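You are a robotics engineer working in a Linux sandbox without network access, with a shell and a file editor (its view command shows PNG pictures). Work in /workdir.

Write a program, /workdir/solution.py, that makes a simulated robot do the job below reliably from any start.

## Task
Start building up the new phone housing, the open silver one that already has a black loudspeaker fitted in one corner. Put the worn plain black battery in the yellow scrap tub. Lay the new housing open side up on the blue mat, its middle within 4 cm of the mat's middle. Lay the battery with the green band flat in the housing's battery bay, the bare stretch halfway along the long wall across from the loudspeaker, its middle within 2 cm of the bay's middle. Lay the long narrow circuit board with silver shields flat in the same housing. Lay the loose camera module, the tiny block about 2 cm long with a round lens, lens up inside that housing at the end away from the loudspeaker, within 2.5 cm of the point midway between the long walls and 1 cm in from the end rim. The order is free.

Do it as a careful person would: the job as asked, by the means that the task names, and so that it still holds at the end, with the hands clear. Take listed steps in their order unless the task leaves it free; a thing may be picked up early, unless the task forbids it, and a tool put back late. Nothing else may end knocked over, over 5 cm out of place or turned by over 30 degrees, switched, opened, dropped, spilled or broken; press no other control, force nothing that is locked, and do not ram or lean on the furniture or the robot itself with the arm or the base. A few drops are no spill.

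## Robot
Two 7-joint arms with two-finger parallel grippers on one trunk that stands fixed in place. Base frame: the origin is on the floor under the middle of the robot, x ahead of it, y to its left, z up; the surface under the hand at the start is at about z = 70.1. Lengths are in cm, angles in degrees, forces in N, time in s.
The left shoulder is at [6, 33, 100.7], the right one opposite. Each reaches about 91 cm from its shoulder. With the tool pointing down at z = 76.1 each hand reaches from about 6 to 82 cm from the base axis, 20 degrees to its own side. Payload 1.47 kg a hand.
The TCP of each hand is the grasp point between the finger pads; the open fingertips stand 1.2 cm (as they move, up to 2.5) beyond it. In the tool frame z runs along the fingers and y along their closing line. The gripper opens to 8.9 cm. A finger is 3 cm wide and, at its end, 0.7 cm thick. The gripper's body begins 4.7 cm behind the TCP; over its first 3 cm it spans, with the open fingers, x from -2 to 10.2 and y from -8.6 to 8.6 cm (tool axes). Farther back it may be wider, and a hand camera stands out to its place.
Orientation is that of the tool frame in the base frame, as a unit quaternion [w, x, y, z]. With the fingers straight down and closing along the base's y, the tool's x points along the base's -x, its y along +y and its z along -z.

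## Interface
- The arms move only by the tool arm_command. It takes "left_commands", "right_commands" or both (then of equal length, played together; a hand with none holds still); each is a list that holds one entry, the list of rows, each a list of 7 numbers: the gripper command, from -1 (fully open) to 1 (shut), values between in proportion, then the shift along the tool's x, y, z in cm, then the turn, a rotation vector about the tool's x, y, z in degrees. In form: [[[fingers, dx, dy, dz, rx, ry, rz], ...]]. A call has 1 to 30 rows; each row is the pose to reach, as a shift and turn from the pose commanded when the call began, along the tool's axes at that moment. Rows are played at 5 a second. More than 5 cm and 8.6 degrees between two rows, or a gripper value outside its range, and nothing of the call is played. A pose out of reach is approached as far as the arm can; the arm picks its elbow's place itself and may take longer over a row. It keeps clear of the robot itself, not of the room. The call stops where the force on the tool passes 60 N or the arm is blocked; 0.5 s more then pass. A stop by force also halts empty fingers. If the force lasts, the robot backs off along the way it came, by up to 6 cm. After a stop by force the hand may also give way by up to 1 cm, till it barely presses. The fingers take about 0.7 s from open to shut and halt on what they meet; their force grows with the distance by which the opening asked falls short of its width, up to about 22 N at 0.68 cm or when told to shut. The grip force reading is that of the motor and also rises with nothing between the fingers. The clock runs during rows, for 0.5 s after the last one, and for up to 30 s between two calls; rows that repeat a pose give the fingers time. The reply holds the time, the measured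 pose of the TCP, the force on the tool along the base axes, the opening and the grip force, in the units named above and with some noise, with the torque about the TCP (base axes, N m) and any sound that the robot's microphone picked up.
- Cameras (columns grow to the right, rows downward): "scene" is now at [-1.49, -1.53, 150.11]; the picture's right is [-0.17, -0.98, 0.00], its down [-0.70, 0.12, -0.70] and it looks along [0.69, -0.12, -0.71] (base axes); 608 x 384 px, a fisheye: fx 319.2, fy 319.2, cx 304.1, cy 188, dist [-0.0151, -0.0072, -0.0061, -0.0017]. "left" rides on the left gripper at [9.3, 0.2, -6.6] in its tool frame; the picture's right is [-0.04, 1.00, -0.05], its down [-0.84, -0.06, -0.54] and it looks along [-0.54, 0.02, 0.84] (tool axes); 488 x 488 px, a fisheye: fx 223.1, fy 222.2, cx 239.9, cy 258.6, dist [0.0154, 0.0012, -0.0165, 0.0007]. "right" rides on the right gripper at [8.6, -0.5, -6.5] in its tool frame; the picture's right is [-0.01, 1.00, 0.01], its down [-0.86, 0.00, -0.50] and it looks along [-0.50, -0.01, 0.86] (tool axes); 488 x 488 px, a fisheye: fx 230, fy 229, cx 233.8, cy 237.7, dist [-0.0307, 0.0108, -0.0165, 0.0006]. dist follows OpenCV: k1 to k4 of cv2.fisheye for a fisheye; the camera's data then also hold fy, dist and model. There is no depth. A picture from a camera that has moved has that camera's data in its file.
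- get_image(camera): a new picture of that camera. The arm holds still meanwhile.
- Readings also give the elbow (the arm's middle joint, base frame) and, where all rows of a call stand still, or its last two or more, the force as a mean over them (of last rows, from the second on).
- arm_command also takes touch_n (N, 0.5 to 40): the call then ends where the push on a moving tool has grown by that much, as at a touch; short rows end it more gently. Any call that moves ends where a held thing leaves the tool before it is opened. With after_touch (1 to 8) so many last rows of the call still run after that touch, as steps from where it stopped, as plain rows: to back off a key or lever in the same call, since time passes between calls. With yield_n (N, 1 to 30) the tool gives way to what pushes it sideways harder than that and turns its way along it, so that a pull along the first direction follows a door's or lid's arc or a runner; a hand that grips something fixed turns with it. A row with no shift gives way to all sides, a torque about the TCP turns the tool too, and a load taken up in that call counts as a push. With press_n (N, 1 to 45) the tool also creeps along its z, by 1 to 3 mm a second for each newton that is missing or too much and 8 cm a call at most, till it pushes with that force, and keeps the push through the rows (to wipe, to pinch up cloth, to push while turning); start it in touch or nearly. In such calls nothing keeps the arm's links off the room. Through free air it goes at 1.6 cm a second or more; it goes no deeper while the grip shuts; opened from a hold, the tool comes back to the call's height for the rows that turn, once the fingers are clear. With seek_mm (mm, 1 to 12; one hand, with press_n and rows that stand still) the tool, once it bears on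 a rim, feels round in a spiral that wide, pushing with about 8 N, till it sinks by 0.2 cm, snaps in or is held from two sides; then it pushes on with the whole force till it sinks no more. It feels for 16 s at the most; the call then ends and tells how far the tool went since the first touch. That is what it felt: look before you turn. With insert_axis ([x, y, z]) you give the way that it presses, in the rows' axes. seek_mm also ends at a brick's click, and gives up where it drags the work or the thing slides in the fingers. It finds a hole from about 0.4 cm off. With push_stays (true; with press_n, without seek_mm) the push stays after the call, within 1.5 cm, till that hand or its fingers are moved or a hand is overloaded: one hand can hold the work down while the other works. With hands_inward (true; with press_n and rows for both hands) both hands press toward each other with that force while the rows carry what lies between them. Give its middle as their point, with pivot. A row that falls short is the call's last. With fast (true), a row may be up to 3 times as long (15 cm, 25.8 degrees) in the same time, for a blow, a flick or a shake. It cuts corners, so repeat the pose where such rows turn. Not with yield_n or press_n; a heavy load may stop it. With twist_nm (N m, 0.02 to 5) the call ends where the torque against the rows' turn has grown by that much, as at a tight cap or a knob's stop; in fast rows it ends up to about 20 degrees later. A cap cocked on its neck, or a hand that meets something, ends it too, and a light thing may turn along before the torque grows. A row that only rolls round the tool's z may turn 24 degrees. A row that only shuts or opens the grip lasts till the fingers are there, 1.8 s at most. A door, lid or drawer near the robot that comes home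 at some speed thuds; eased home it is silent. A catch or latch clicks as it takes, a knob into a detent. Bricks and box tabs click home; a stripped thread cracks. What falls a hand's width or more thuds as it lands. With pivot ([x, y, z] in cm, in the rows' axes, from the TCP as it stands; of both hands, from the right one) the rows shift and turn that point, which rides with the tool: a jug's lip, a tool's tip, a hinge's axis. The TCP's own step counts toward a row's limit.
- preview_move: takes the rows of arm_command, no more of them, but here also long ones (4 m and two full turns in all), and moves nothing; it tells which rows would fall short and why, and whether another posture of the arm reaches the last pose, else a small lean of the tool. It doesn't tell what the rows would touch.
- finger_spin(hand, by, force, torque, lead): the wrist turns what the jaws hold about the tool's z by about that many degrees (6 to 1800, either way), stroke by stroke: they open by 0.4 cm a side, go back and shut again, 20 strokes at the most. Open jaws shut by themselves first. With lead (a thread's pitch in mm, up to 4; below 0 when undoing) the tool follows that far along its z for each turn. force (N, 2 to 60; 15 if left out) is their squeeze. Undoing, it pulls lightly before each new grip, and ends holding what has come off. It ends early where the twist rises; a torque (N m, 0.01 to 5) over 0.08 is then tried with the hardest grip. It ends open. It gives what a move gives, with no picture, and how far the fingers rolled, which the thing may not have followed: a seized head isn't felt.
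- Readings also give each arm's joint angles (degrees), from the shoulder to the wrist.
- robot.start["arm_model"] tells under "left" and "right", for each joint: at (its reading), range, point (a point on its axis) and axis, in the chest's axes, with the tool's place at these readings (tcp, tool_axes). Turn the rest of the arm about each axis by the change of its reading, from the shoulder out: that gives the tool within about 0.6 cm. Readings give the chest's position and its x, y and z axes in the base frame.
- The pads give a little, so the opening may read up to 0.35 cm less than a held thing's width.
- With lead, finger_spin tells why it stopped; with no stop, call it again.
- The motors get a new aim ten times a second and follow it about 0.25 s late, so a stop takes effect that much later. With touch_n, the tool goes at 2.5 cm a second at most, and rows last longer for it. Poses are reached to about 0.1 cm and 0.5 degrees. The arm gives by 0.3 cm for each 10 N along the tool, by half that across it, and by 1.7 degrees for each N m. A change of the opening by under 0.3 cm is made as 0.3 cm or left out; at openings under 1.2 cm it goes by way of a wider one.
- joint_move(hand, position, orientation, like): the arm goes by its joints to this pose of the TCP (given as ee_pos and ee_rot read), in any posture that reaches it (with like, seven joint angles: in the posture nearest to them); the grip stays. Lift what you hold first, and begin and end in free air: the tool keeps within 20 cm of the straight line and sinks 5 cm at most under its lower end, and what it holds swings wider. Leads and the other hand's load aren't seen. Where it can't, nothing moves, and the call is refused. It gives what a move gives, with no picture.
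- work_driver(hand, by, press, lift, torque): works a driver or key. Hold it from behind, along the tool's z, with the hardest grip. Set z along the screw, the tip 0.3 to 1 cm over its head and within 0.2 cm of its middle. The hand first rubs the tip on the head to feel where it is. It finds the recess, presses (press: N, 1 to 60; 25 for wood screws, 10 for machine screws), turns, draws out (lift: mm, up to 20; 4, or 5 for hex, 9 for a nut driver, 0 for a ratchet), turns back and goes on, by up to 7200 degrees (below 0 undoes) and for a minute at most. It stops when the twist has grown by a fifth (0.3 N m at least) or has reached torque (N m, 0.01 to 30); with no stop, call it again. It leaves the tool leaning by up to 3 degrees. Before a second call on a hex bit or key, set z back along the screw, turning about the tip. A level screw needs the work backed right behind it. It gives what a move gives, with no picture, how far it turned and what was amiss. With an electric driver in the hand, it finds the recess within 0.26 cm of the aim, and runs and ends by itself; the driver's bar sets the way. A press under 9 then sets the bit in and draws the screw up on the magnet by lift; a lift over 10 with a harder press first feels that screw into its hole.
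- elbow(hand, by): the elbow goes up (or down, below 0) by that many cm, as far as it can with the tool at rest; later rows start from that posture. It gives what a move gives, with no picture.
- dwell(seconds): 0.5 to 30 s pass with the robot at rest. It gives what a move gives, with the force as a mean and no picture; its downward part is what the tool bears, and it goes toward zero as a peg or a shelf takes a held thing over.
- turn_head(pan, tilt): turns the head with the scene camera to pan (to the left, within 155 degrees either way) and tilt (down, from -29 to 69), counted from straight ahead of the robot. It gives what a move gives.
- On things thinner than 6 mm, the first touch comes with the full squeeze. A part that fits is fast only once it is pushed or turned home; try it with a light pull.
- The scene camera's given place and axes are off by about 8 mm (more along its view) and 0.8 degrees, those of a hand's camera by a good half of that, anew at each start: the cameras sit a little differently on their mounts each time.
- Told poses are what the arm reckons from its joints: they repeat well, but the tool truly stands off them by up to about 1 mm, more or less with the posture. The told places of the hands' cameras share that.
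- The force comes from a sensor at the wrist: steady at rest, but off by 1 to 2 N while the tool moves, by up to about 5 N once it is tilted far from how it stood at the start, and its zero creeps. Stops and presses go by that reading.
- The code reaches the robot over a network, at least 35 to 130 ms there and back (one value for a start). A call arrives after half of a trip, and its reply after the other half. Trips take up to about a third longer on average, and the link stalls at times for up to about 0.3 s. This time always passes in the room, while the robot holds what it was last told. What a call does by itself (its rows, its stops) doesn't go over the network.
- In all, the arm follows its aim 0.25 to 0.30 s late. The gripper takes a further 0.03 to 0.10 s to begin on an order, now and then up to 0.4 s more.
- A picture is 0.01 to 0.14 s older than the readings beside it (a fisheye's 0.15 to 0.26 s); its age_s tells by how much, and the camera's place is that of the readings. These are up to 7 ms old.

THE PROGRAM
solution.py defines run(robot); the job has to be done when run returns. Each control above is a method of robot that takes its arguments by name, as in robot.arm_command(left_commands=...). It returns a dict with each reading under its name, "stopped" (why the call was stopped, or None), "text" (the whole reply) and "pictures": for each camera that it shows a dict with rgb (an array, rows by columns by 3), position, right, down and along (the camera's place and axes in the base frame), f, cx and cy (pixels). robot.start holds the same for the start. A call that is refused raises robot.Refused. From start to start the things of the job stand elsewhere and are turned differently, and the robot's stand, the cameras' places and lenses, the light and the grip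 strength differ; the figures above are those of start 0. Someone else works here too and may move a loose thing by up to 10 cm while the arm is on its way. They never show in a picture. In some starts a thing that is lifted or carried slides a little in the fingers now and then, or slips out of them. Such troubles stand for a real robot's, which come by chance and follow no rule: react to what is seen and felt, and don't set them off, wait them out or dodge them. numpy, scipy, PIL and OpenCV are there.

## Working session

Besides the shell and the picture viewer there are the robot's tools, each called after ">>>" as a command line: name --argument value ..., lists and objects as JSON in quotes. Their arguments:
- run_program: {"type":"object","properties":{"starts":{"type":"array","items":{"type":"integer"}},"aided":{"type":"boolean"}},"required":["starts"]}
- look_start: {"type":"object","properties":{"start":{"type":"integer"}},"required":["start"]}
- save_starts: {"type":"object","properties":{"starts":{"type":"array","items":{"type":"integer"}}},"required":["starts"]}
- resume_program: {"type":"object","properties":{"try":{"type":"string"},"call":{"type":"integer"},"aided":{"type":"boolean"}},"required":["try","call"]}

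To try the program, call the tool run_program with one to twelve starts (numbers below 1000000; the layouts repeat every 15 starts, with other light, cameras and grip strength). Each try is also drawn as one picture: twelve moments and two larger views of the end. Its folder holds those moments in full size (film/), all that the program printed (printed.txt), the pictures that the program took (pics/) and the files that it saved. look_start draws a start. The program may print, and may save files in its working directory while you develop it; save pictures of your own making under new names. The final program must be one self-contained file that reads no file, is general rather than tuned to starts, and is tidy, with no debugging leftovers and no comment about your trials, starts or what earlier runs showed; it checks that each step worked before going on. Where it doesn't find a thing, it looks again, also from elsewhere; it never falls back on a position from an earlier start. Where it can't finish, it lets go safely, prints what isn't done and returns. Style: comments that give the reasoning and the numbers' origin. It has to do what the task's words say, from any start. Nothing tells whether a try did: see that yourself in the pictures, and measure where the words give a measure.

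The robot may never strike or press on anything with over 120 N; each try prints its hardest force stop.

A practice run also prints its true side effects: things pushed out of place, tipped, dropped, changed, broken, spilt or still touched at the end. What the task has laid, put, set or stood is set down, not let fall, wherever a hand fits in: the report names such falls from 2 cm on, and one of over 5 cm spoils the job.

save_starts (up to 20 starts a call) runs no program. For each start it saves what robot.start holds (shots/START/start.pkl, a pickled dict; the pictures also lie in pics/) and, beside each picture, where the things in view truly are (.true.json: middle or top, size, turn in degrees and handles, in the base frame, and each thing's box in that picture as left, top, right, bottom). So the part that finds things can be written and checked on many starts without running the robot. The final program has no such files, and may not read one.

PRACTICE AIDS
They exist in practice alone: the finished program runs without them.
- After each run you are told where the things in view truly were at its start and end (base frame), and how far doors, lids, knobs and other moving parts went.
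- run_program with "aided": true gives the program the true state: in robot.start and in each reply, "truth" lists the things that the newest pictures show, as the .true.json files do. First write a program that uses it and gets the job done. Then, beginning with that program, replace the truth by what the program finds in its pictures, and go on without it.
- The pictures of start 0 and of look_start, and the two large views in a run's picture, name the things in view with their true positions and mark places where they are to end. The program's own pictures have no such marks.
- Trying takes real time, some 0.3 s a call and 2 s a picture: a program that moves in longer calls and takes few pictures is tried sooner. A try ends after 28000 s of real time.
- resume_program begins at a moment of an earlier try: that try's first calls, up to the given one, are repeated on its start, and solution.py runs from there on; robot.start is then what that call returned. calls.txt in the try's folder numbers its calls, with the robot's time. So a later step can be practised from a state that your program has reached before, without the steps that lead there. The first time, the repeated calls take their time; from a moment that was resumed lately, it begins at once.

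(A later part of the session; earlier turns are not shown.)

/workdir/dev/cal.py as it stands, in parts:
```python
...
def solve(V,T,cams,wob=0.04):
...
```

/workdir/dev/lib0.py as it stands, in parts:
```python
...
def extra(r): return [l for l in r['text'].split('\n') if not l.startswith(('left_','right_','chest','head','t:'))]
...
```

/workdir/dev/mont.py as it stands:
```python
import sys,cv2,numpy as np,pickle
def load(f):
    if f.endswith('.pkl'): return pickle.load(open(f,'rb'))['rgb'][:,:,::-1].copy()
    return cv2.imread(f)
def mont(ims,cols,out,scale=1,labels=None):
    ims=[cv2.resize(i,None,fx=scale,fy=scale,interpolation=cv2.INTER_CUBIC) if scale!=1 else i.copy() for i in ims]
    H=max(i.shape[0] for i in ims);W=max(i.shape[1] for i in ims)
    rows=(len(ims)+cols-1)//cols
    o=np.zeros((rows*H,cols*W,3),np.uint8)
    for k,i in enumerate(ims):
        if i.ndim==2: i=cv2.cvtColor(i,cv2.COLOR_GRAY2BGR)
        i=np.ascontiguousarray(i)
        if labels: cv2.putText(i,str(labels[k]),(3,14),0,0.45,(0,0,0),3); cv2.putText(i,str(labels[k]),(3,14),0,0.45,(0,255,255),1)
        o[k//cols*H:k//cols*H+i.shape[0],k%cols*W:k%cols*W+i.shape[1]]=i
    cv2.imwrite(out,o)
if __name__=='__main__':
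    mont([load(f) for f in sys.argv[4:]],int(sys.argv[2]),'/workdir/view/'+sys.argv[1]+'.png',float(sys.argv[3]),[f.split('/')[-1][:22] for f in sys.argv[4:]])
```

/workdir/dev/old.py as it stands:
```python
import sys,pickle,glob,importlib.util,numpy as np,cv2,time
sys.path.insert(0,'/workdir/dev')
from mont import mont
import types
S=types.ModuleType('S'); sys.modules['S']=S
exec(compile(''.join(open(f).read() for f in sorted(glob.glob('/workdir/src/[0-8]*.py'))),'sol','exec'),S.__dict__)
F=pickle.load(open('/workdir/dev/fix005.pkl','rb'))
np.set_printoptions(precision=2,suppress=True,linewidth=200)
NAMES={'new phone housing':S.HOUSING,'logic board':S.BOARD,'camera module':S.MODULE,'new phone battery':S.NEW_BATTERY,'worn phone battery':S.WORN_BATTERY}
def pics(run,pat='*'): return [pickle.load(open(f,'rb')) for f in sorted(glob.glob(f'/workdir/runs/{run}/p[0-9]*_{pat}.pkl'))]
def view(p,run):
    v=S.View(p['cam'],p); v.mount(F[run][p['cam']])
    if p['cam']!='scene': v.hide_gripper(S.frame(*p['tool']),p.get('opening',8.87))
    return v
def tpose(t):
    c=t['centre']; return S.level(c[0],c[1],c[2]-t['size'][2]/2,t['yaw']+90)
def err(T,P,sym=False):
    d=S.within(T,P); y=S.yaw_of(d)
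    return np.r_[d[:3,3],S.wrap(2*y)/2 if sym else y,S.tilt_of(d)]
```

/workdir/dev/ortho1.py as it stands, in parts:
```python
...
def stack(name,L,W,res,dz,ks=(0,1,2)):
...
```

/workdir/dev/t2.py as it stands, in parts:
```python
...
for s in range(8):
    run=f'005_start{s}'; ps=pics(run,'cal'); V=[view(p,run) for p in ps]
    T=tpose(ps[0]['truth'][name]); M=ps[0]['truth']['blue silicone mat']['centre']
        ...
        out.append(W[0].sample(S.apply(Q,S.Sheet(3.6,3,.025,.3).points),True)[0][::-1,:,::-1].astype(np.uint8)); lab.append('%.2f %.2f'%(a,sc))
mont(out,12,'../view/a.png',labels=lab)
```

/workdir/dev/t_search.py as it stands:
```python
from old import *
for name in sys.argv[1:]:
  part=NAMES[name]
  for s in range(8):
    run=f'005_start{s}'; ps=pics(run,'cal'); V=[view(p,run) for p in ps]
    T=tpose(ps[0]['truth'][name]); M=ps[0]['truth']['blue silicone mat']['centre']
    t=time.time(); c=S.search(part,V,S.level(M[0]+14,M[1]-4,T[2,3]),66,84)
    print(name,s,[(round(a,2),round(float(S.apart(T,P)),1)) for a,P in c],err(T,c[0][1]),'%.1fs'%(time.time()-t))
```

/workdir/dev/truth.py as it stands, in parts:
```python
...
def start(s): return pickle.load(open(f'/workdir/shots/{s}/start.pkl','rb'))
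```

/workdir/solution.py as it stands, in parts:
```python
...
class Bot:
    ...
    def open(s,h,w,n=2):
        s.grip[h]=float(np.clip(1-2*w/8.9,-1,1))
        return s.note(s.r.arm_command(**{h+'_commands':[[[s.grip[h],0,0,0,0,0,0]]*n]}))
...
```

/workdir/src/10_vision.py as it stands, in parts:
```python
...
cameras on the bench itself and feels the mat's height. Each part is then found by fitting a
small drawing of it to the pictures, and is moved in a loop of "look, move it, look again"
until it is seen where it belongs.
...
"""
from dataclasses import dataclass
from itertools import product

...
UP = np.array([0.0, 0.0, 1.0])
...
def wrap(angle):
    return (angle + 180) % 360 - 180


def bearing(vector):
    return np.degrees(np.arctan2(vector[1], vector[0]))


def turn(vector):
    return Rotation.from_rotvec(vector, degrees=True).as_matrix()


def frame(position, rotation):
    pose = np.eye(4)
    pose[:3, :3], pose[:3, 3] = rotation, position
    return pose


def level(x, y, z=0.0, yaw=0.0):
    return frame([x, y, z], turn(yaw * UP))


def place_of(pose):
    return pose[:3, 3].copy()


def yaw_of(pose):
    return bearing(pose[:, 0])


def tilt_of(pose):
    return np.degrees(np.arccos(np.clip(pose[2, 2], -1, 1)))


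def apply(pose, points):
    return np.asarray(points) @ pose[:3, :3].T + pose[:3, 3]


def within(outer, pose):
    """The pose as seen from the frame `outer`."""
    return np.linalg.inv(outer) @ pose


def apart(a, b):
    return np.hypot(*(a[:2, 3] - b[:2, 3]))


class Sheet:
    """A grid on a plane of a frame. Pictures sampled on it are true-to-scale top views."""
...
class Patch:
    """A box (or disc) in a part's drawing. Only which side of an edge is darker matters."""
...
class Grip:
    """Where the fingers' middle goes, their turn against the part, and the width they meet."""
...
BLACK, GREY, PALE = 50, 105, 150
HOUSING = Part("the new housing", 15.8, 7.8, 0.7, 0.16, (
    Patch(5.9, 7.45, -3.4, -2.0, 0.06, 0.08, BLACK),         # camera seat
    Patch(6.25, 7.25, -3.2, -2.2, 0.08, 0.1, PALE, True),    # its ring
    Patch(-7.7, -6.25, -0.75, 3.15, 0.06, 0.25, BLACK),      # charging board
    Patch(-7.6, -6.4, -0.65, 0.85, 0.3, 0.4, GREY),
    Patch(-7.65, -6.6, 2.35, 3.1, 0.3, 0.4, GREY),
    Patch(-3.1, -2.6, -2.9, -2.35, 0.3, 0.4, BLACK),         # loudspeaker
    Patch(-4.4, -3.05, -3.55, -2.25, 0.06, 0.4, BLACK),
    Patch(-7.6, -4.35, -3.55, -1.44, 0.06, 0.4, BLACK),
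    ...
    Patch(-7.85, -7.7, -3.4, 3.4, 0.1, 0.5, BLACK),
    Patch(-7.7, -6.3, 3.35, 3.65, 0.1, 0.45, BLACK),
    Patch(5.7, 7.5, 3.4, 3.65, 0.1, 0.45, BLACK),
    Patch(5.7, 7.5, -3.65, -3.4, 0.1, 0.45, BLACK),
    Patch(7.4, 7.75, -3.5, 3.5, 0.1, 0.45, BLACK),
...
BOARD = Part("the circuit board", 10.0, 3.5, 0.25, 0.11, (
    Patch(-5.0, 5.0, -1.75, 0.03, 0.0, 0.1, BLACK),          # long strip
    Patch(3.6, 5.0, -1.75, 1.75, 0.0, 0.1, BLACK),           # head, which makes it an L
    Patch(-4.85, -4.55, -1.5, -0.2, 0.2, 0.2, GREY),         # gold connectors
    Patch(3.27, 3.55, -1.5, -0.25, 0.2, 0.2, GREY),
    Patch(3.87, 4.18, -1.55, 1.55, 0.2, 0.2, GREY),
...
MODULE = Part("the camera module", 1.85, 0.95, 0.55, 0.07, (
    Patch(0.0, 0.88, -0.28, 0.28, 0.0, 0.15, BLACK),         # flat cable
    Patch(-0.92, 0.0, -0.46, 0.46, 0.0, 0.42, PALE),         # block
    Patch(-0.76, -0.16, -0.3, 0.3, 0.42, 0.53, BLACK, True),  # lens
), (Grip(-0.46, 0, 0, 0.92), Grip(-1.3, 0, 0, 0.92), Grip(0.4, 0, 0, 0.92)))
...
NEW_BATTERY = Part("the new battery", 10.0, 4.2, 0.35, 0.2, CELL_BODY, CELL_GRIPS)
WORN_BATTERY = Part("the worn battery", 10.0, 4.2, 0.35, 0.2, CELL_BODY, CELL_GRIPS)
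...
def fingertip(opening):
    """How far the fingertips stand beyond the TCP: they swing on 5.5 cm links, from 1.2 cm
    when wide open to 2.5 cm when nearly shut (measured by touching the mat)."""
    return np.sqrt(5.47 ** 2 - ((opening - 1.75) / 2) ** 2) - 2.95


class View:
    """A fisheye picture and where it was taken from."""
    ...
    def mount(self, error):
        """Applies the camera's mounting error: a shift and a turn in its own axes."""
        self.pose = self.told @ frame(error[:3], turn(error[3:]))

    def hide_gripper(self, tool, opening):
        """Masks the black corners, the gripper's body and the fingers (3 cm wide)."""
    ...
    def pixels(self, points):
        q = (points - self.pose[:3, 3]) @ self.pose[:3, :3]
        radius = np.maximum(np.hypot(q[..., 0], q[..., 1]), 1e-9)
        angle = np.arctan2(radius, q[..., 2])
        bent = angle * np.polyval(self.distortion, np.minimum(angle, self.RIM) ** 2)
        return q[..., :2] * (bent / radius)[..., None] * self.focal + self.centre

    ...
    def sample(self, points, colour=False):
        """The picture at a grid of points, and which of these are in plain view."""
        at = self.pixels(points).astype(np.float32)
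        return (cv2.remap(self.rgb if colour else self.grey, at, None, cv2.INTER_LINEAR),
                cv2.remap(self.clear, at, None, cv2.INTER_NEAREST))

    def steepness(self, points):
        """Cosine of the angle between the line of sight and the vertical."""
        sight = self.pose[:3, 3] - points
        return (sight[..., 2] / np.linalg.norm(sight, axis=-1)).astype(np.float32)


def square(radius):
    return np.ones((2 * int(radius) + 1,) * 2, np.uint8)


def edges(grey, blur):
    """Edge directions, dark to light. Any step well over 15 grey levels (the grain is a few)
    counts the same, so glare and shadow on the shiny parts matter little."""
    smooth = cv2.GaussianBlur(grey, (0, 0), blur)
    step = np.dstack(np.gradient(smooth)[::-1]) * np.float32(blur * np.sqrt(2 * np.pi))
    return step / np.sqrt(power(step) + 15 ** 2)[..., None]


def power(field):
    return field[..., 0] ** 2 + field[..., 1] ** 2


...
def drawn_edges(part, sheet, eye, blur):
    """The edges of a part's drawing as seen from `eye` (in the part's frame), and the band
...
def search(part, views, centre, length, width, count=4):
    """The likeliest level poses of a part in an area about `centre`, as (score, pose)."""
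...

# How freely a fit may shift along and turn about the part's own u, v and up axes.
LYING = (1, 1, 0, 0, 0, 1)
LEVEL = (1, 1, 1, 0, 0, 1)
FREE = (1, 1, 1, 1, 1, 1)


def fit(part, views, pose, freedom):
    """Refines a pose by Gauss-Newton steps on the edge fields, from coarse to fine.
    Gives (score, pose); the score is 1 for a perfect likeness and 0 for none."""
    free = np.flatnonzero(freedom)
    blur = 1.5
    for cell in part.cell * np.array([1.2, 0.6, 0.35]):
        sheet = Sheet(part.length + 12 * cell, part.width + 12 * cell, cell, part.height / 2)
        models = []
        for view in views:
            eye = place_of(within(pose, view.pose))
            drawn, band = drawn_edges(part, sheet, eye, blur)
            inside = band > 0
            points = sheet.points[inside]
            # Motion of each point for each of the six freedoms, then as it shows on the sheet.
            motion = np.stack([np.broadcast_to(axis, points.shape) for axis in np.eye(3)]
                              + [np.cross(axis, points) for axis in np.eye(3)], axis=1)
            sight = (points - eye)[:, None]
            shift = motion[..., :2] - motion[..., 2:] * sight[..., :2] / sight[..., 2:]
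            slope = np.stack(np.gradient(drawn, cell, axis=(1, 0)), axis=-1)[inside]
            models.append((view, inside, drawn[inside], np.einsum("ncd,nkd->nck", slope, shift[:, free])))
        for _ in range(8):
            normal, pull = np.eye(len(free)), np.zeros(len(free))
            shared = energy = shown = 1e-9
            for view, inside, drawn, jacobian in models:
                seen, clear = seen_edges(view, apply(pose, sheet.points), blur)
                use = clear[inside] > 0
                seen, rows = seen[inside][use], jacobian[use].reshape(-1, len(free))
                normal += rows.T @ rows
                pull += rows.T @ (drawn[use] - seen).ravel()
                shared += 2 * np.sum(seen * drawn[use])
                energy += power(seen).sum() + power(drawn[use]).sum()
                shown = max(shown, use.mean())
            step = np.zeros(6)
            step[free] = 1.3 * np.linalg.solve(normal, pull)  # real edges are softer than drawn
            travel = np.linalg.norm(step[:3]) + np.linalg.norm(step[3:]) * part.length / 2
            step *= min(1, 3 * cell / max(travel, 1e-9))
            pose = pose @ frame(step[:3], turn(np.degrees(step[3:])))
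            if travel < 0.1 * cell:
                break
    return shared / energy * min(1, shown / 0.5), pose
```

View /workdir/view/a.png

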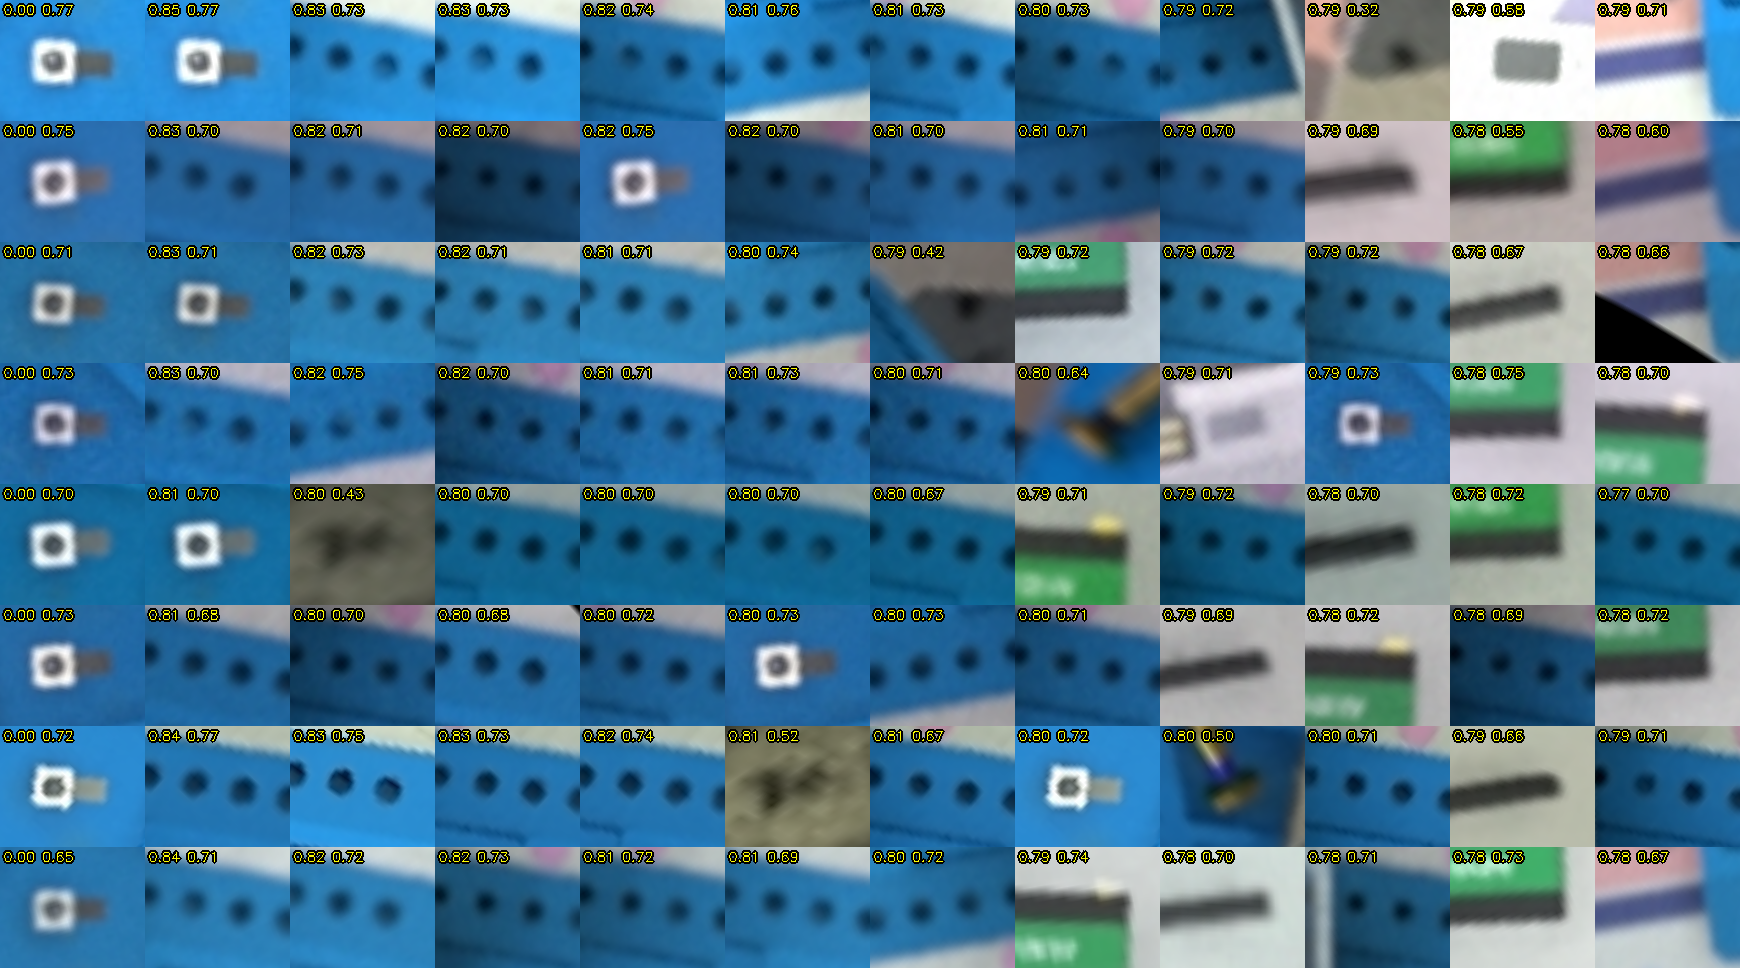

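```bash
cd /workdir/dev && cat > t_fit.py <<'E'
from old import *
rng=np.random.default_rng(0)
for name in sys.argv[1:]:
  part=NAMES[name]; print(name)
  for s in range(8):
    run=f'005_start{s}'; ps=pics(run,name.replace(' ','_')); V=[view(p,run) for p in ps]
    T=tpose(ps[-1]['truth'][name]); P0=T@S.level(*rng.normal(0,1,2)*part.cell,0,rng.normal()*2)
    t=time.time(); a,P=S.fit(part,V,P0,S.FREE if part is not S.MODULE else S.LEVEL); t=time.time()-t
    one=[S.fit(part,[v],P,S.LYING) for v in V]
    print(s,'%.2f'%a,err(T,P),ps[-1]['truth'][name]['tilt'],'%.1fs'%t,*[('%.2f'%b,str(err(P,Q)[[0,1,3]])) for b,Q in one])
  print([S.place_of(S.within(T,v.pose)) for v in V])
E
python3 t_fit.py 'new phone housing' 'logic board' 'camera module' 'new phone battery' 'worn phone battery'
```

```text
new phone housing
0 0.70 [-0.06  0.01  0.02 -0.43  2.08] 2 0.1s ('0.70', '[0.   0.   0.03]') ('0.77', '[-0.02 -0.01  0.15]') ('0.63', '[ 0.02  0.   -0.13]')
1 0.66 [-0.05 -0.03 -0.07  0.46  0.6 ] 1 0.2s ('0.70', '[0.01 0.02 0.04]') ('0.74', '[-0.06 -0.02  0.19]') ('0.58', '[ 0.02 -0.   -0.16]')
2 0.67 [ 0.01 -0.    0.01  0.29  0.37] 1 0.1s ('0.70', '[-0.02  0.   -0.02]') ('0.72', '[-0.03 -0.03  0.23]') ('0.64', '[ 0.05  0.02 -0.13]')
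3 0.66 [0.04 0.   0.08 0.44 0.29] 1 0.1s ('0.72', '[-0.02  0.01  0.01]') ('0.74', '[-0.07 -0.03  0.2 ]') ('0.60', '[ 0.06  0.   -0.15]')
4 0.68 [ 0.07 -0.07 -0.07  0.28  0.41] 1 0.1s ('0.71', '[0.   0.01 0.03]') ('0.74', '[-0.07 -0.02  0.23]') ('0.63', '[ 0.04  0.   -0.17]')
5 0.70 [-0.    0.04 -0.07  0.58  0.31] 1 0.1s ('0.73', '[0.   0.01 0.03]') ('0.74', '[-0.04 -0.03  0.25]') ('0.66', '[ 0.03  0.01 -0.16]')
6 0.70 [0.09 0.   0.04 0.2  0.63] 1 0.1s ('0.73', '[-0.01 -0.    0.03]') ('0.74', '[-0.03 -0.01  0.12]') ('0.65', '[ 0.04  0.01 -0.12]')
7 0.67 [ 0.02 -0.06 -0.06 -0.37  0.19] 1 0.1s ('0.68', '[-0.01  0.02  0.05]') ('0.76', '[-0.03 -0.03  0.19]') ('0.61', '[ 0.05  0.01 -0.15]')
[array([-0.19, -0.62, 21.02]), array([ 0.21, -0.63, 14.92]), array([-4.  ,  0.26, 21.97])]
logic board
0 0.87 [-0.02 -0.05 -0.   -0.19  0.52] 0 0.1s ('0.88', '[-0.01 -0.    0.02]') ('0.90', '[ 0.    0.01 -0.04]') ('0.85', '[ 0.   -0.01  0.09]')
1 0.75 [ 0.01 -0.06  0.02 -0.29  0.93] 0 0.1s ('0.77', '[ 0.02 -0.01  0.01]') ('0.86', '[-0.03  0.02 -0.03]') ('0.67', '[ 0.01 -0.05  0.2 ]')
2 0.80 [ 0.01 -0.    0.13 -0.47  1.19] 0 0.1s ('0.80', '[-0.01 -0.01  0.04]') ('0.86', '[ 0.    0.01 -0.03]') ('0.74', '[0.   0.01 0.03]')
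3 0.83 [ 0.01  0.09  0.14 -0.01  0.69] 0 0.1s ('0.84', '[ 0.02  0.02 -0.03]') ('0.88', '[ 0.   -0.   -0.06]') ('0.80', '[-0.02 -0.02  0.06]')
4 0.78 [ 0.   -0.02 -0.02  0.27  1.06] 0 0.1s ('0.81', '[ 0.01  0.02 -0.15]') ('0.86', '[-0.03 -0.02  0.  ]') ('0.74', '[0.02 0.01 0.09]')
5 0.83 [ 0.1   0.07 -0.04 -0.25  2.64] 0 0.1s ('0.83', '[ 0.   -0.03 -0.06]') ('0.88', '[ 0.01  0.02 -0.05]') ('0.80', '[-0.01  0.   -0.02]')
6 0.83 [ 0.02 -0.1   0.08  0.21  1.05] 0 0.1s ('0.85', '[-0.02  0.   -0.04]') ('0.89', '[ 0.01 -0.01 -0.03]') ('0.78', '[0.01 0.02 0.02]')
7 0.82 [ 0.02  0.03  0.01 -0.13  1.81] 0 0.1s ('0.84', '[ 0.01 -0.04  0.11]') ('0.89', '[ 0.    0.03 -0.05]') ('0.80', '[-0.02 -0.02  0.08]')
[array([ 0.47,  0.44, 20.78]), array([-0.28,  0.62, 14.69]), array([ 3.67, -2.  , 21.84])]
camera module
0 0.88 [-0.01 -0.05  0.22 -0.63  0.  ] 0 0.0s ('0.89', '[-0.01 -0.02  0.23]') ('0.90', '[-0.    0.02 -0.01]') ('0.88', '[ 0.01 -0.03 -0.43]')
1 0.81 [-0.07 -0.04 -0.17 -0.47  0.  ] 0 0.0s ('0.87', '[-0.02  0.03  0.3 ]') ('0.90', '[ 0.01 -0.03  0.46]') ('0.70', '[-0.01  0.09  8.66]')
2 0.89 [ 0.01  0.02 -0.01  0.17  0.  ] 0 0.0s ('0.91', '[-0.01 -0.   -0.8 ]') ('0.93', '[ 0.   -0.01 -0.02]') ('0.82', '[0.01 0.01 0.78]')
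3 0.82 [-0.02  0.02  0.09 -0.    0.  ] 0 0.0s ('0.88', '[-0.01  0.03 -0.2 ]') ('0.89', '[-0.01 -0.02  0.2 ]') ('0.73', '[0.02 0.04 3.44]')
4 0.86 [-0.01 -0.09  0.16  0.78  0.  ] 0 0.0s ('0.90', '[0.02 0.   0.07]') ('0.91', '[-0.   -0.01 -0.21]') ('0.76', '[-0.01  0.03  2.83]')
5 0.89 [ 0.09  0.02  0.03 -0.12  0.  ] 0 0.0s ('0.89', '[-0.01 -0.01 -0.23]') ('0.90', '[-0.    0.01 -0.06]') ('0.89', '[ 0.02 -0.01  0.09]')
6 0.87 [ 0.01 -0.03  0.03 -0.32  0.  ] 0 0.0s ('0.88', '[-0.    0.01  0.21]') ('0.89', '[ 0.   -0.02  0.43]') ('0.85', '[ 0.    0.02 -0.12]')
7 0.84 [-0.05 -0.07  0.15 -0.19  0.  ] 0 0.0s ('0.87', '[-0.01  0.04 -0.46]') ('0.91', '[-0.01 -0.03 -0.41]') ('0.75', '[0.02 0.02 2.6 ]')
[array([-0.49, -0.53, 20.88]), array([ 0.26, -0.67, 14.86]), array([-3.72,  1.7 , 21.91])]
new phone battery
0 0.94 [-0.08 -0.05 -0.    0.12  2.06] 0 0.0s ('0.95', '[0.   0.01 0.01]') ('0.94', '[ 0.04 -0.03 -0.11]') ('0.95', '[-0.03  0.04  0.07]')
1 0.91 [-0.06  0.07 -0.05 -0.41  2.48] 0 0.0s ('0.92', '[0.01 0.02 0.06]') ('0.91', '[-0.   -0.02 -0.12]') ('0.92', '[0.01 0.01 0.01]')
2 0.94 [-0.03  0.07  0.02 -0.45  2.8 ] 0 0.0s ('0.95', '[0.01 0.02 0.01]') ('0.94', '[ 0.    0.   -0.06]') ('0.95', '[-0.01  0.    0.06]')
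3 0.92 [-0.09 -0.06 -0.03  0.35  2.2 ] 0 0.0s ('0.94', '[ 0.03  0.   -0.02]') ('0.93', '[-0.   -0.   -0.08]') ('0.93', '[-0.02  0.01  0.13]')
4 0.91 [-0.   -0.01 -0.08  0.12  1.13] 0 0.0s ('0.92', '[ 0.01  0.01 -0.01]') ('0.90', '[-0.01 -0.04 -0.06]') ('0.91', '[ 0.03  0.02 -0.03]')
5 0.95 [-0.01  0.   -0.13 -0.24  1.28] 0 0.0s ('0.96', '[0.01 0.01 0.02]') ('0.95', '[-0.01 -0.02 -0.05]') ('0.95', '[0.01 0.02 0.  ]')
6 0.91 [ 0.06 -0.   -0.03  0.12  0.69] 0 0.0s ('0.91', '[ 0.   -0.01  0.02]') ('0.90', '[ 0.02 -0.01 -0.09]') ('0.91', '[0.01 0.01 0.04]')
7 0.94 [-0.06  0.05 -0.14 -0.01  0.97] 0 0.1s ('0.94', '[0.   0.01 0.01]') ('0.93', '[ 0.   -0.05 -0.07]') ('0.94', '[ 0.02 -0.01 -0.04]')
[array([ 1.16, -0.13, 19.98]), array([ 0.96, -0.79, 13.95]), array([-2.78, -0.37, 20.99])]
worn phone battery
0 0.95 [ 0.03  0.06 -0.02 -0.19  1.85] 0 0.0s ('0.96', '[-0.01  0.01 -0.01]') ('0.95', '[-0.01  0.01 -0.06]') ('0.95', '[ 0.02 -0.02  0.08]')
1 0.95 [ 0.12  0.01 -0.1  -0.64  1.13] 0 0.1s ('0.94', '[-0.04 -0.01  0.03]') ('0.95', '[ 0.01  0.   -0.02]') ('0.94', '[ 0.02 -0.    0.06]')
2 0.95 [-0.05  0.09  0.04  0.33  2.4 ] 0 0.0s ('0.95', '[ 0.02 -0.01 -0.  ]') ('0.95', '[ 0.02  0.   -0.03]') ('0.95', '[-0.02  0.01  0.04]')
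3 0.96 [ 0.02  0.05 -0.03  0.49  1.24] 0 0.0s ('0.94', '[-0.02 -0.02  0.05]') ('0.96', '[-0.01  0.   -0.09]') ('0.94', '[ 0.01 -0.03  0.  ]')
4 0.96 [-0.05  0.02 -0.13  0.12  0.86] 0 0.1s ('0.96', '[-0.01 -0.03  0.05]') ('0.95', '[ 0.01  0.   -0.05]') ('0.95', '[ 0.   -0.01 -0.02]')
5 0.95 [-0.1   0.04 -0.28  0.13  3.49] 0 0.1s ('0.95', '[0.03 0.06 0.  ]') ('0.95', '[-0.01  0.   -0.01]') ('0.95', '[ 0.01  0.02 -0.11]')
6 0.96 [-0.02  0.04 -0.05  0.33  1.81] 0 0.0s ('0.95', '[ 0.01 -0.01  0.03]') ('0.95', '[ 0.01 -0.01 -0.04]') ('0.95', '[-0.01 -0.01  0.03]')
7 0.95 [ 0.   -0.01 -0.05 -0.5   3.12] 0 0.0s ('0.95', '[-0.    0.    0.05]') ('0.95', '[-0.    0.02 -0.06]') ('0.95', '[-0.01 -0.02  0.04]')
[array([-1.18, -0.08, 20.03]), array([-0.93,  0.73, 13.76]), array([ 2.72,  0.39, 20.97])]
```

```bash
cd /workdir && ls src dev
cd dev && cat > t3.py <<'E'
from old import *
name='new phone housing'; part=NAMES[name]; out=[]
acc={}
for s in range(8):
    run=f'005_start{s}'; ps=pics(run,name.replace(' ','_')); V=[view(p,run) for p in ps]
    T=tpose(ps[-1]['truth'][name]); a,P=S.fit(part,V,T,S.FREE)
    sh=S.Sheet(17,9,.02,.35)
    for k,v in enumerate(V):
        if s in (3,5) and k>0:
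            im=v.sample(S.apply(P,sh.points),True)[0]
            d,_=S.drawn_edges(part,sh,S.place_of(S.within(P,v.pose)),0.5)
            m=S.power(d)>0.8; im[m]=im[m]*.5+[127,0,0]
            out.append(im[::-1,:,::-1].astype(np.uint8))
mont(out,2,'../view/a.png')
E
python3 t3.py
```

```text
dev:
cal.py
fix005.pkl
geo.py
lib0.py
mech.py
mont.py
old.py
ortho1.py
t2.py
t_fit.py
t_search.py
truth.py

src:
10_vision.py
```

View /workdir/view/a.png

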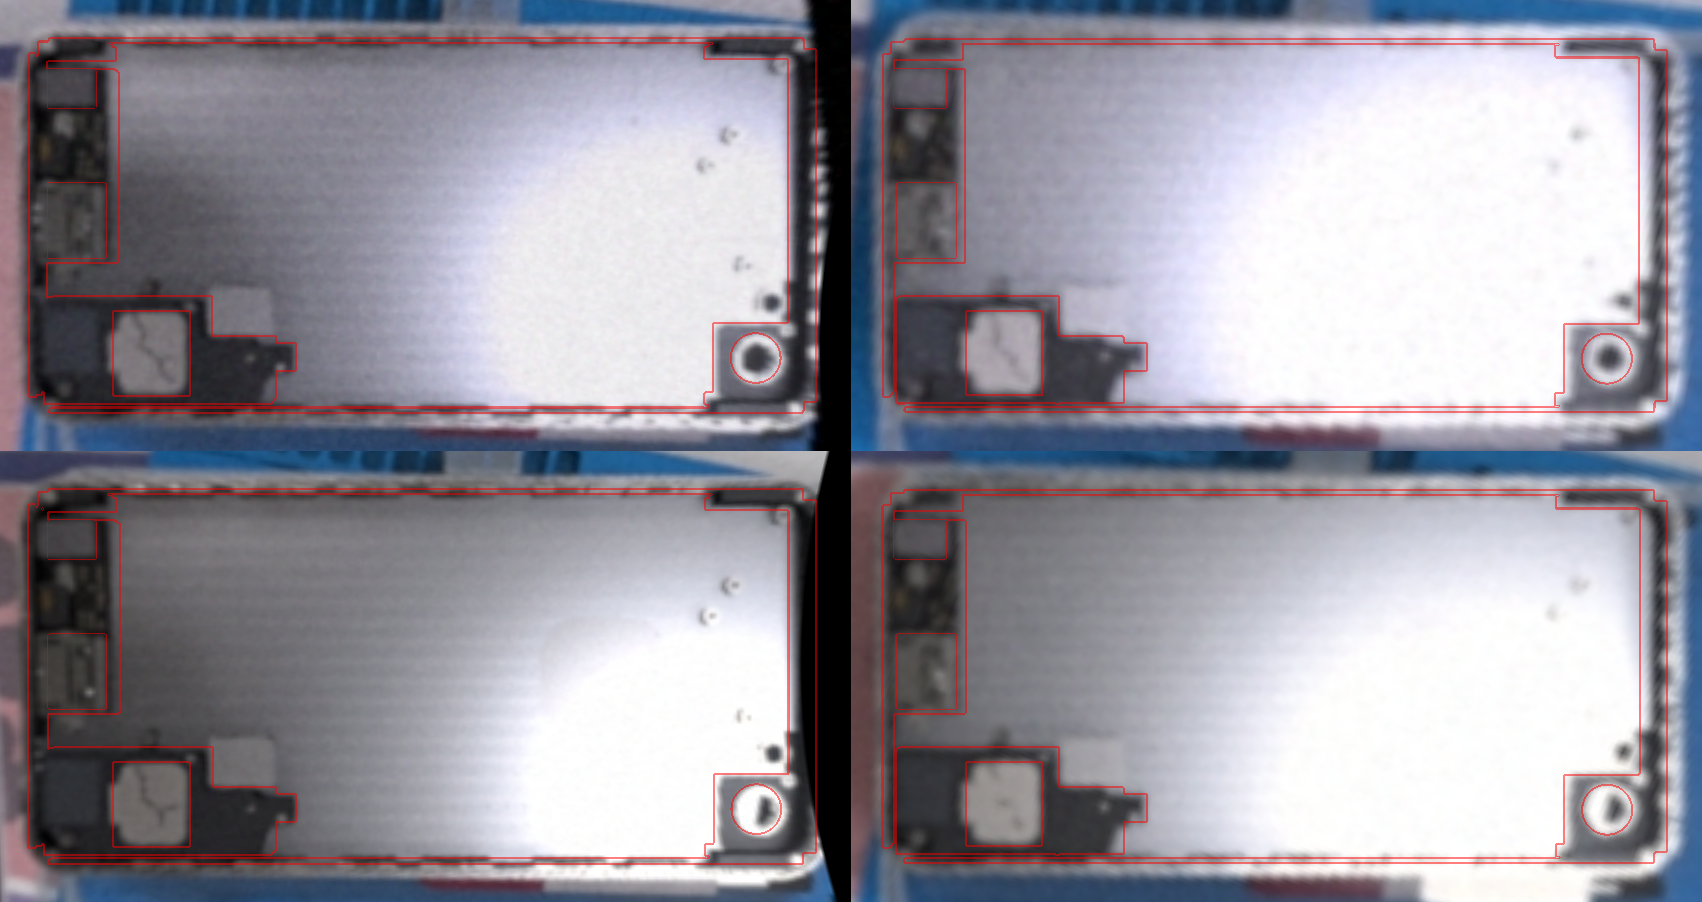

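```bash
cd /workdir && python3 - <<'E'
import re
p='src/10_vision.py'; s=open(p).read()
s=s.replace("Patch(5.9, 7.45, -3.4, -2.0, 0.06, 0.08, BLACK), ","Patch(5.95, 7.45, -3.4, -2.05, 0.06, 0.08, BLACK),")
s=s.replace("Patch(-7.7, -6.25, -0.75, 3.15, 0.06, 0.25, BLACK), ","Patch(-7.7, -6.4, -0.75, 3.15, 0.06, 0.25, BLACK),  ")
s=s.replace("Patch(-7.7, -6.3, 3.35, 3.65, 0.1, 0.45, BLACK)","Patch(-7.7, -6.45, 3.42, 3.65, 0.1, 0.45, BLACK)")
s=s.replace("Patch(5.7, 7.5, 3.4, 3.65,","Patch(5.8, 7.5, 3.48, 3.65,").replace("Patch(5.7, 7.5, -3.65, -3.4,","Patch(5.8, 7.5, -3.65, -3.48,")
s=s.replace("Patch(-4.4, -3.05,","Patch(-4.4, -3.15,").replace("Patch(-3.1, -2.6,","Patch(-3.2, -2.6,")
# freedoms as twists
s=s.replace('''# How freely a fit may shift along and turn about the part's own u, v and up axes.
LYING = (1, 1, 0, 0, 0, 1)
LEVEL = (1, 1, 1, 0, 0, 1)
FREE = (1, 1, 1, 1, 1, 1)
''','''# The ways in which a fit may move a part: rows of shift and turn along its u, v and up axes.
FREE = np.eye(6)
LEVEL = FREE[[0, 1, 2, 5]]
LYING = FREE[[0, 1, 5]]
''')
s=s.replace("    free = np.flatnonzero(freedom)\n","")
s=s.replace('''            # Motion of each point for each of the six freedoms, then as it shows on the sheet.
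            motion = np.stack([np.broadcast_to(axis, points.shape) for axis in np.eye(3)]
                              + [np.cross(axis, points) for axis in np.eye(3)], axis=1)
''','''            # Motion of each point for each freedom, then as it shows on the sheet.
            motion = freedom[:, :3] + np.cross(freedom[:, 3:], points[:, None])
''')
s=s.replace("shift[:, free])))","shift)))").replace("len(free)","len(freedom)")
s=s.replace('''            step = np.zeros(6)
            step[free] = 1.3 * np.linalg.solve(normal, pull)  # real edges are softer than drawn
''','''            step = 1.3 * np.linalg.solve(normal, pull) @ freedom  # real edges are softer than drawn
''')
open(p,'w').write(s)
E
cat > src/12_things.py <<'E'


def is_blue(rgb):
    red, green, blue = np.moveaxis(rgb, -1, 0)
    return (red < 0.58 * blue) & (green > red + 10) & (blue > 0.9 * green) & (blue > 35)


def is_yellow(rgb):
    red, green, blue = np.moveaxis(rgb, -1, 0)
    return (blue < 0.45 * red) & (green > blue + 0.22 * red) & (green < red) & (red > 40)


def greenness(rgb):
    return (rgb[1] - max(rgb[0], 0.8 * rgb[2])) / (rgb[1] + 30)


def saturation(rgb):
    return np.ptp(rgb) / (rgb.max() + 30)


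def colour_at(view, pose, u, v, length, width, height):
    points = apply(pose @ level(u, v), Sheet(length, width, min(length, width) / 6, height).points)
    return np.median(view.sample(points, colour=True)[0], axis=(0, 1))


def plainest(views, pose):
    """The view that shows a place nearest and most nearly from above."""
    points = apply(pose, Sheet(4, 4, 2).points)
    return max(views, key=lambda view: np.mean(view.sample(points)[1] * view.steepness(points)) ** 3
               / np.linalg.norm(place_of(view.pose) - place_of(pose)))


def has_marks(part, views, pose):
    """Tells a part by its colours from other things with like edges."""
    view = plainest(views, pose)
    if part is MODULE:  # silver all round a dark lens, and a colourless cable
        angle, radius = np.meshgrid(np.arange(8) * np.pi / 4, np.linspace(0.1, 0.45, 8))
        rings = np.dstack([radius * np.cos(angle) - 0.46, radius * np.sin(angle), 0 * angle + 0.45])
        rgb = view.sample(apply(pose, rings), colour=True)[0]
        lens, block = np.median(rgb[:3].mean(axis=2)), rgb[4:].min(axis=2).max(axis=0)
        cable = colour_at(view, pose, 0.5, 0, 0.4, 0.3, 0.15)
        return block.min() > 1.15 * lens + 10 and saturation(cable) < 0.35
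    if part is HOUSING:  # the old housing has no black loudspeaker round a grey cover
        body = max(colour_at(view, pose, u, -2.8, 0.7, 0.7, 0.4).mean() for u in (-6.9, -4.0))
        return colour_at(view, pose, -5.45, -2.55, 1, 1, 0.45).mean() > 1.15 * body + 10
    if part is BOARD:
        return True
    middle = colour_at(view, pose, 0, 0, 2, 3, 0.35)
    band = max(greenness(colour_at(view, pose, u, 0, 0.8, 3.6, 0.35)) for u in (-3.5, 3.5))
    return saturation(middle) < 0.3 and (band - greenness(middle) > 0.1) == (part is NEW_BATTERY)


def largest_box(mask, sheet, centre, radius):
    """Pose (u along it), length and width of the largest blob in a mask, with its holes filled
    and without appendages thinner than twice `radius`. None if there is no such blob."""
    outlines, _ = cv2.findContours(mask.astype(np.uint8), cv2.RETR_EXTERNAL, cv2.CHAIN_APPROX_NONE)
    solid = cv2.drawContours(np.zeros(mask.shape, np.uint8), outlines, -1, 1, cv2.FILLED)
    disc = cv2.getStructuringElement(cv2.MORPH_ELLIPSE, square(radius / sheet.cell).shape)
    solid = cv2.morphologyEx(solid, cv2.MORPH_OPEN, disc)
    outlines, _ = cv2.findContours(solid, cv2.RETR_EXTERNAL, cv2.CHAIN_APPROX_NONE)
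    if not outlines:
        return None
    (column, row), size, yaw = cv2.minAreaRect(max(outlines, key=cv2.contourArea))
    pose = centre @ level(sheet.u[0] + column * sheet.cell, sheet.v[0] + row * sheet.cell, 0,
                          yaw + 90 * (size[1] > size[0]))
    return pose, max(size) * sheet.cell, min(size) * sheet.cell


def colour_share(test, views, points):
    """For each point, the share of the views that see it in which it has a colour."""
    hits, total = 0, 1e-6
    for view in views:
        rgb, clear = view.sample(points, colour=True)
        weight = clear * view.steepness(points) ** 4
        hits, total = hits + weight * test(cv2.blur(rgb, (3, 3))), total + weight
    return hits / total


def find_mat(views, height):
    """The mat's pose (x away from the robot, y along it), its depth and its length, or None."""
    sheet, centre = Sheet(80, 120, 0.25), level(55, 0, height)
    blue = colour_share(is_blue, views, apply(centre, sheet.points)) > 0.4
    box = largest_box(blue, sheet, centre, 1.5)
    if box is None or box[1] * box[2] < 700:  # about half of the mat's 45 x 30 cm
        return None
    pose, length, depth = box
    return level(*place_of(pose), wrap(2 * (yaw_of(pose) - 90)) / 2), depth, length


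TUB_HEIGHT = 4.5  # give or take 0.3


def find_tub(views, centre, span):
    """The tub's pose, length and width, or None. On the plane of its rim all views agree on
    its outline, while its sides show beyond that in some views only."""
    sheet = Sheet(span, span, span / 300, TUB_HEIGHT)
    yellow = colour_share(is_yellow, views, apply(centre, sheet.points)) > 0.65
    box = largest_box(yellow, sheet, centre, 2.6)  # printed suns and brass tools are thinner
    return box if box and 11 < box[1] < 18 and 6.5 < box[2] < 12 else None


def silhouette(view, pose, length, width, height):
    """The pixels that a box covers."""
    corners = product(np.linspace(-0.5, 0.5, 7) * length, np.linspace(-0.5, 0.5, 5) * width, (0, height))
    hull = cv2.convexHull(view.pixels(apply(pose, list(corners))).round().astype(np.int32))
    return cv2.fillConvexPoly(np.zeros(view.grey.shape, np.uint8), hull, 1) > 0


# ------------------------------------------------------------------------------- calibration

def match_spot(spot, window):
    """Offset (cells) of a small picture from the middle of a larger one, if it is unmistakable."""
    likeness = cv2.matchTemplate(window, spot, cv2.TM_CCOEFF_NORMED)
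    _, best, _, (x, y) = cv2.minMaxLoc(likeness)
    reach = len(likeness) // 2
    if best < 0.85 or max(abs(x - reach), abs(y - reach)) == reach:
        return None
    n = likeness[y - 1:y + 2, x - 1:x + 2].copy()
    skew = (n[0, 0] + n[2, 2] - n[0, 2] - n[2, 0]) / 4
    bend = np.array([[n[1, 0] + n[1, 2] - 2 * best, skew], [skew, n[0, 1] + n[2, 1] - 2 * best]])
    likeness[max(y - 4, 0):y + 5, max(x - 4, 0):x + 5] = 0
    if np.linalg.eigvalsh(bend).max() > -0.012 or likeness.max() > best - 0.06:
        return None  # a mere line, or a repeating pattern
    return [x - reach, y - reach] - np.linalg.solve(bend, [n[1, 2] - n[1, 0], n[2, 1] - n[0, 1]]) / 2


def track_corners(views, centre):
    """Rays to corners on the bench that show in three views or more: corners x views x 3,
    zero where a view doesn't show a corner."""
    sheet = Sheet(56, 70, 0.1)
    points = apply(centre, sheet.points)
    half, reach = 11, 31  # cells: spots of 2.3 cm, sought up to 2 cm off
    tops = []
    for view in views:
        rgb, clear = view.sample(points, colour=True)
        usable = (clear * view.steepness(points) > 0.62).astype(np.uint8)
        tops.append((cv2.GaussianBlur(rgb, (0, 0), 0.8), cv2.erode(usable, square(half + 1))))
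    unused = np.zeros(points.shape[:2], np.uint8)
    unused[reach:-reach, reach:-reach] = 1
    tracks = []
    for top, usable in tops:
        corners = cv2.goodFeaturesToTrack(top.mean(axis=2), 150, 0.004, 14, mask=usable & unused, blockSize=9)
        for x, y in [] if corners is None else corners.reshape(-1, 2).astype(int).tolist():
            spot = top[y - half:y + half + 1, x - half:x + half + 1]
            rays = np.zeros((len(views), 3))
            for ray, view, (other, shown) in zip(rays, views, tops):
                window = other[y - reach:y + reach + 1, x - reach:x + reach + 1]
                offset = match_spot(spot, window) if shown[y, x] else None
                if offset is not None:
                    ray[:] = view.rays(view.pixels(points[y, x] + centre[:3, :2] @ offset * sheet.cell))
            if rays.any(axis=1).sum() >= 3:
                tracks.append(rays)
                cv2.circle(unused, (x, y), 10, 0, -1)
    return np.array(tracks)


def calibrate(views, centre, on_bench, bench):
    """Each hand camera's mounting error (some 5 mm and half a degree), by making the rays to
    each corner meet. `on_bench` tells which points lie off the mat; their height is tied to
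    the felt one, `bench`. None if the rays can't be made to meet."""
    rays = track_corners(views, centre)
    if len(rays) < 30:
        return None
    shown = rays.any(axis=2)
    cameras = sorted({view.camera for view in views})
    noise = 0.04  # of a ray's miss, and of where the arm truly stood for a view
    spread = np.r_[np.full(6 * len(cameras), 0.45), np.full(3 * len(views), noise)]

    def mounts(x):
        return dict(zip(cameras, x[:6 * len(cameras)].reshape(-1, 6)))

    def meet(x, weight):
        for view in views:
            view.mount(mounts(x)[view.camera])
        poses = np.array([view.pose for view in views])
        eyes = poses[:, :3, 3] + x[6 * len(cameras):].reshape(-1, 3)
        along = np.einsum("jab,kjb->kja", poses[:, :3, :3], rays)
        across = np.eye(3) - along[..., None] * along[..., None, :]
        weighed = across * weight[..., None, None]
        points = np.linalg.solve(weighed.sum(axis=1) + 1e-9 * np.eye(3),
                                 np.einsum("kjab,jb->ka", weighed, eyes)[..., None])[..., 0]
        return points, np.einsum("kjab,kjb->kja", across, points[:, None] - eyes)

    def residuals(x, weight, flat):
        points, misses = meet(x, weight)
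        height = np.mean(points[flat, 2] - bench) if flat.sum() >= 10 else 0
        return np.r_[(misses * np.sqrt(weight)[..., None])[shown].ravel() / noise, height / 0.01, x / spread]

    x, weight = np.zeros(len(spread)), shown.astype(float)
    for tolerance in (0.4, 0.15, 0.06, noise):  # false matches lose their weight step by step
        points, misses = meet(x, weight)
        weight = shown / (1 + (misses ** 2).sum(axis=2) / tolerance ** 2) ** 2
        flat = on_bench(points) & (np.abs(points[:, 2] - bench) < 0.6) & (tolerance < 0.1)
        if flat.any():
            flat &= np.abs(points[:, 2] - np.median(points[flat, 2])) < 0.1
        x = least_squares(residuals, x, args=(weight, flat), method="lm", max_nfev=4 * (len(x) + 1)).x
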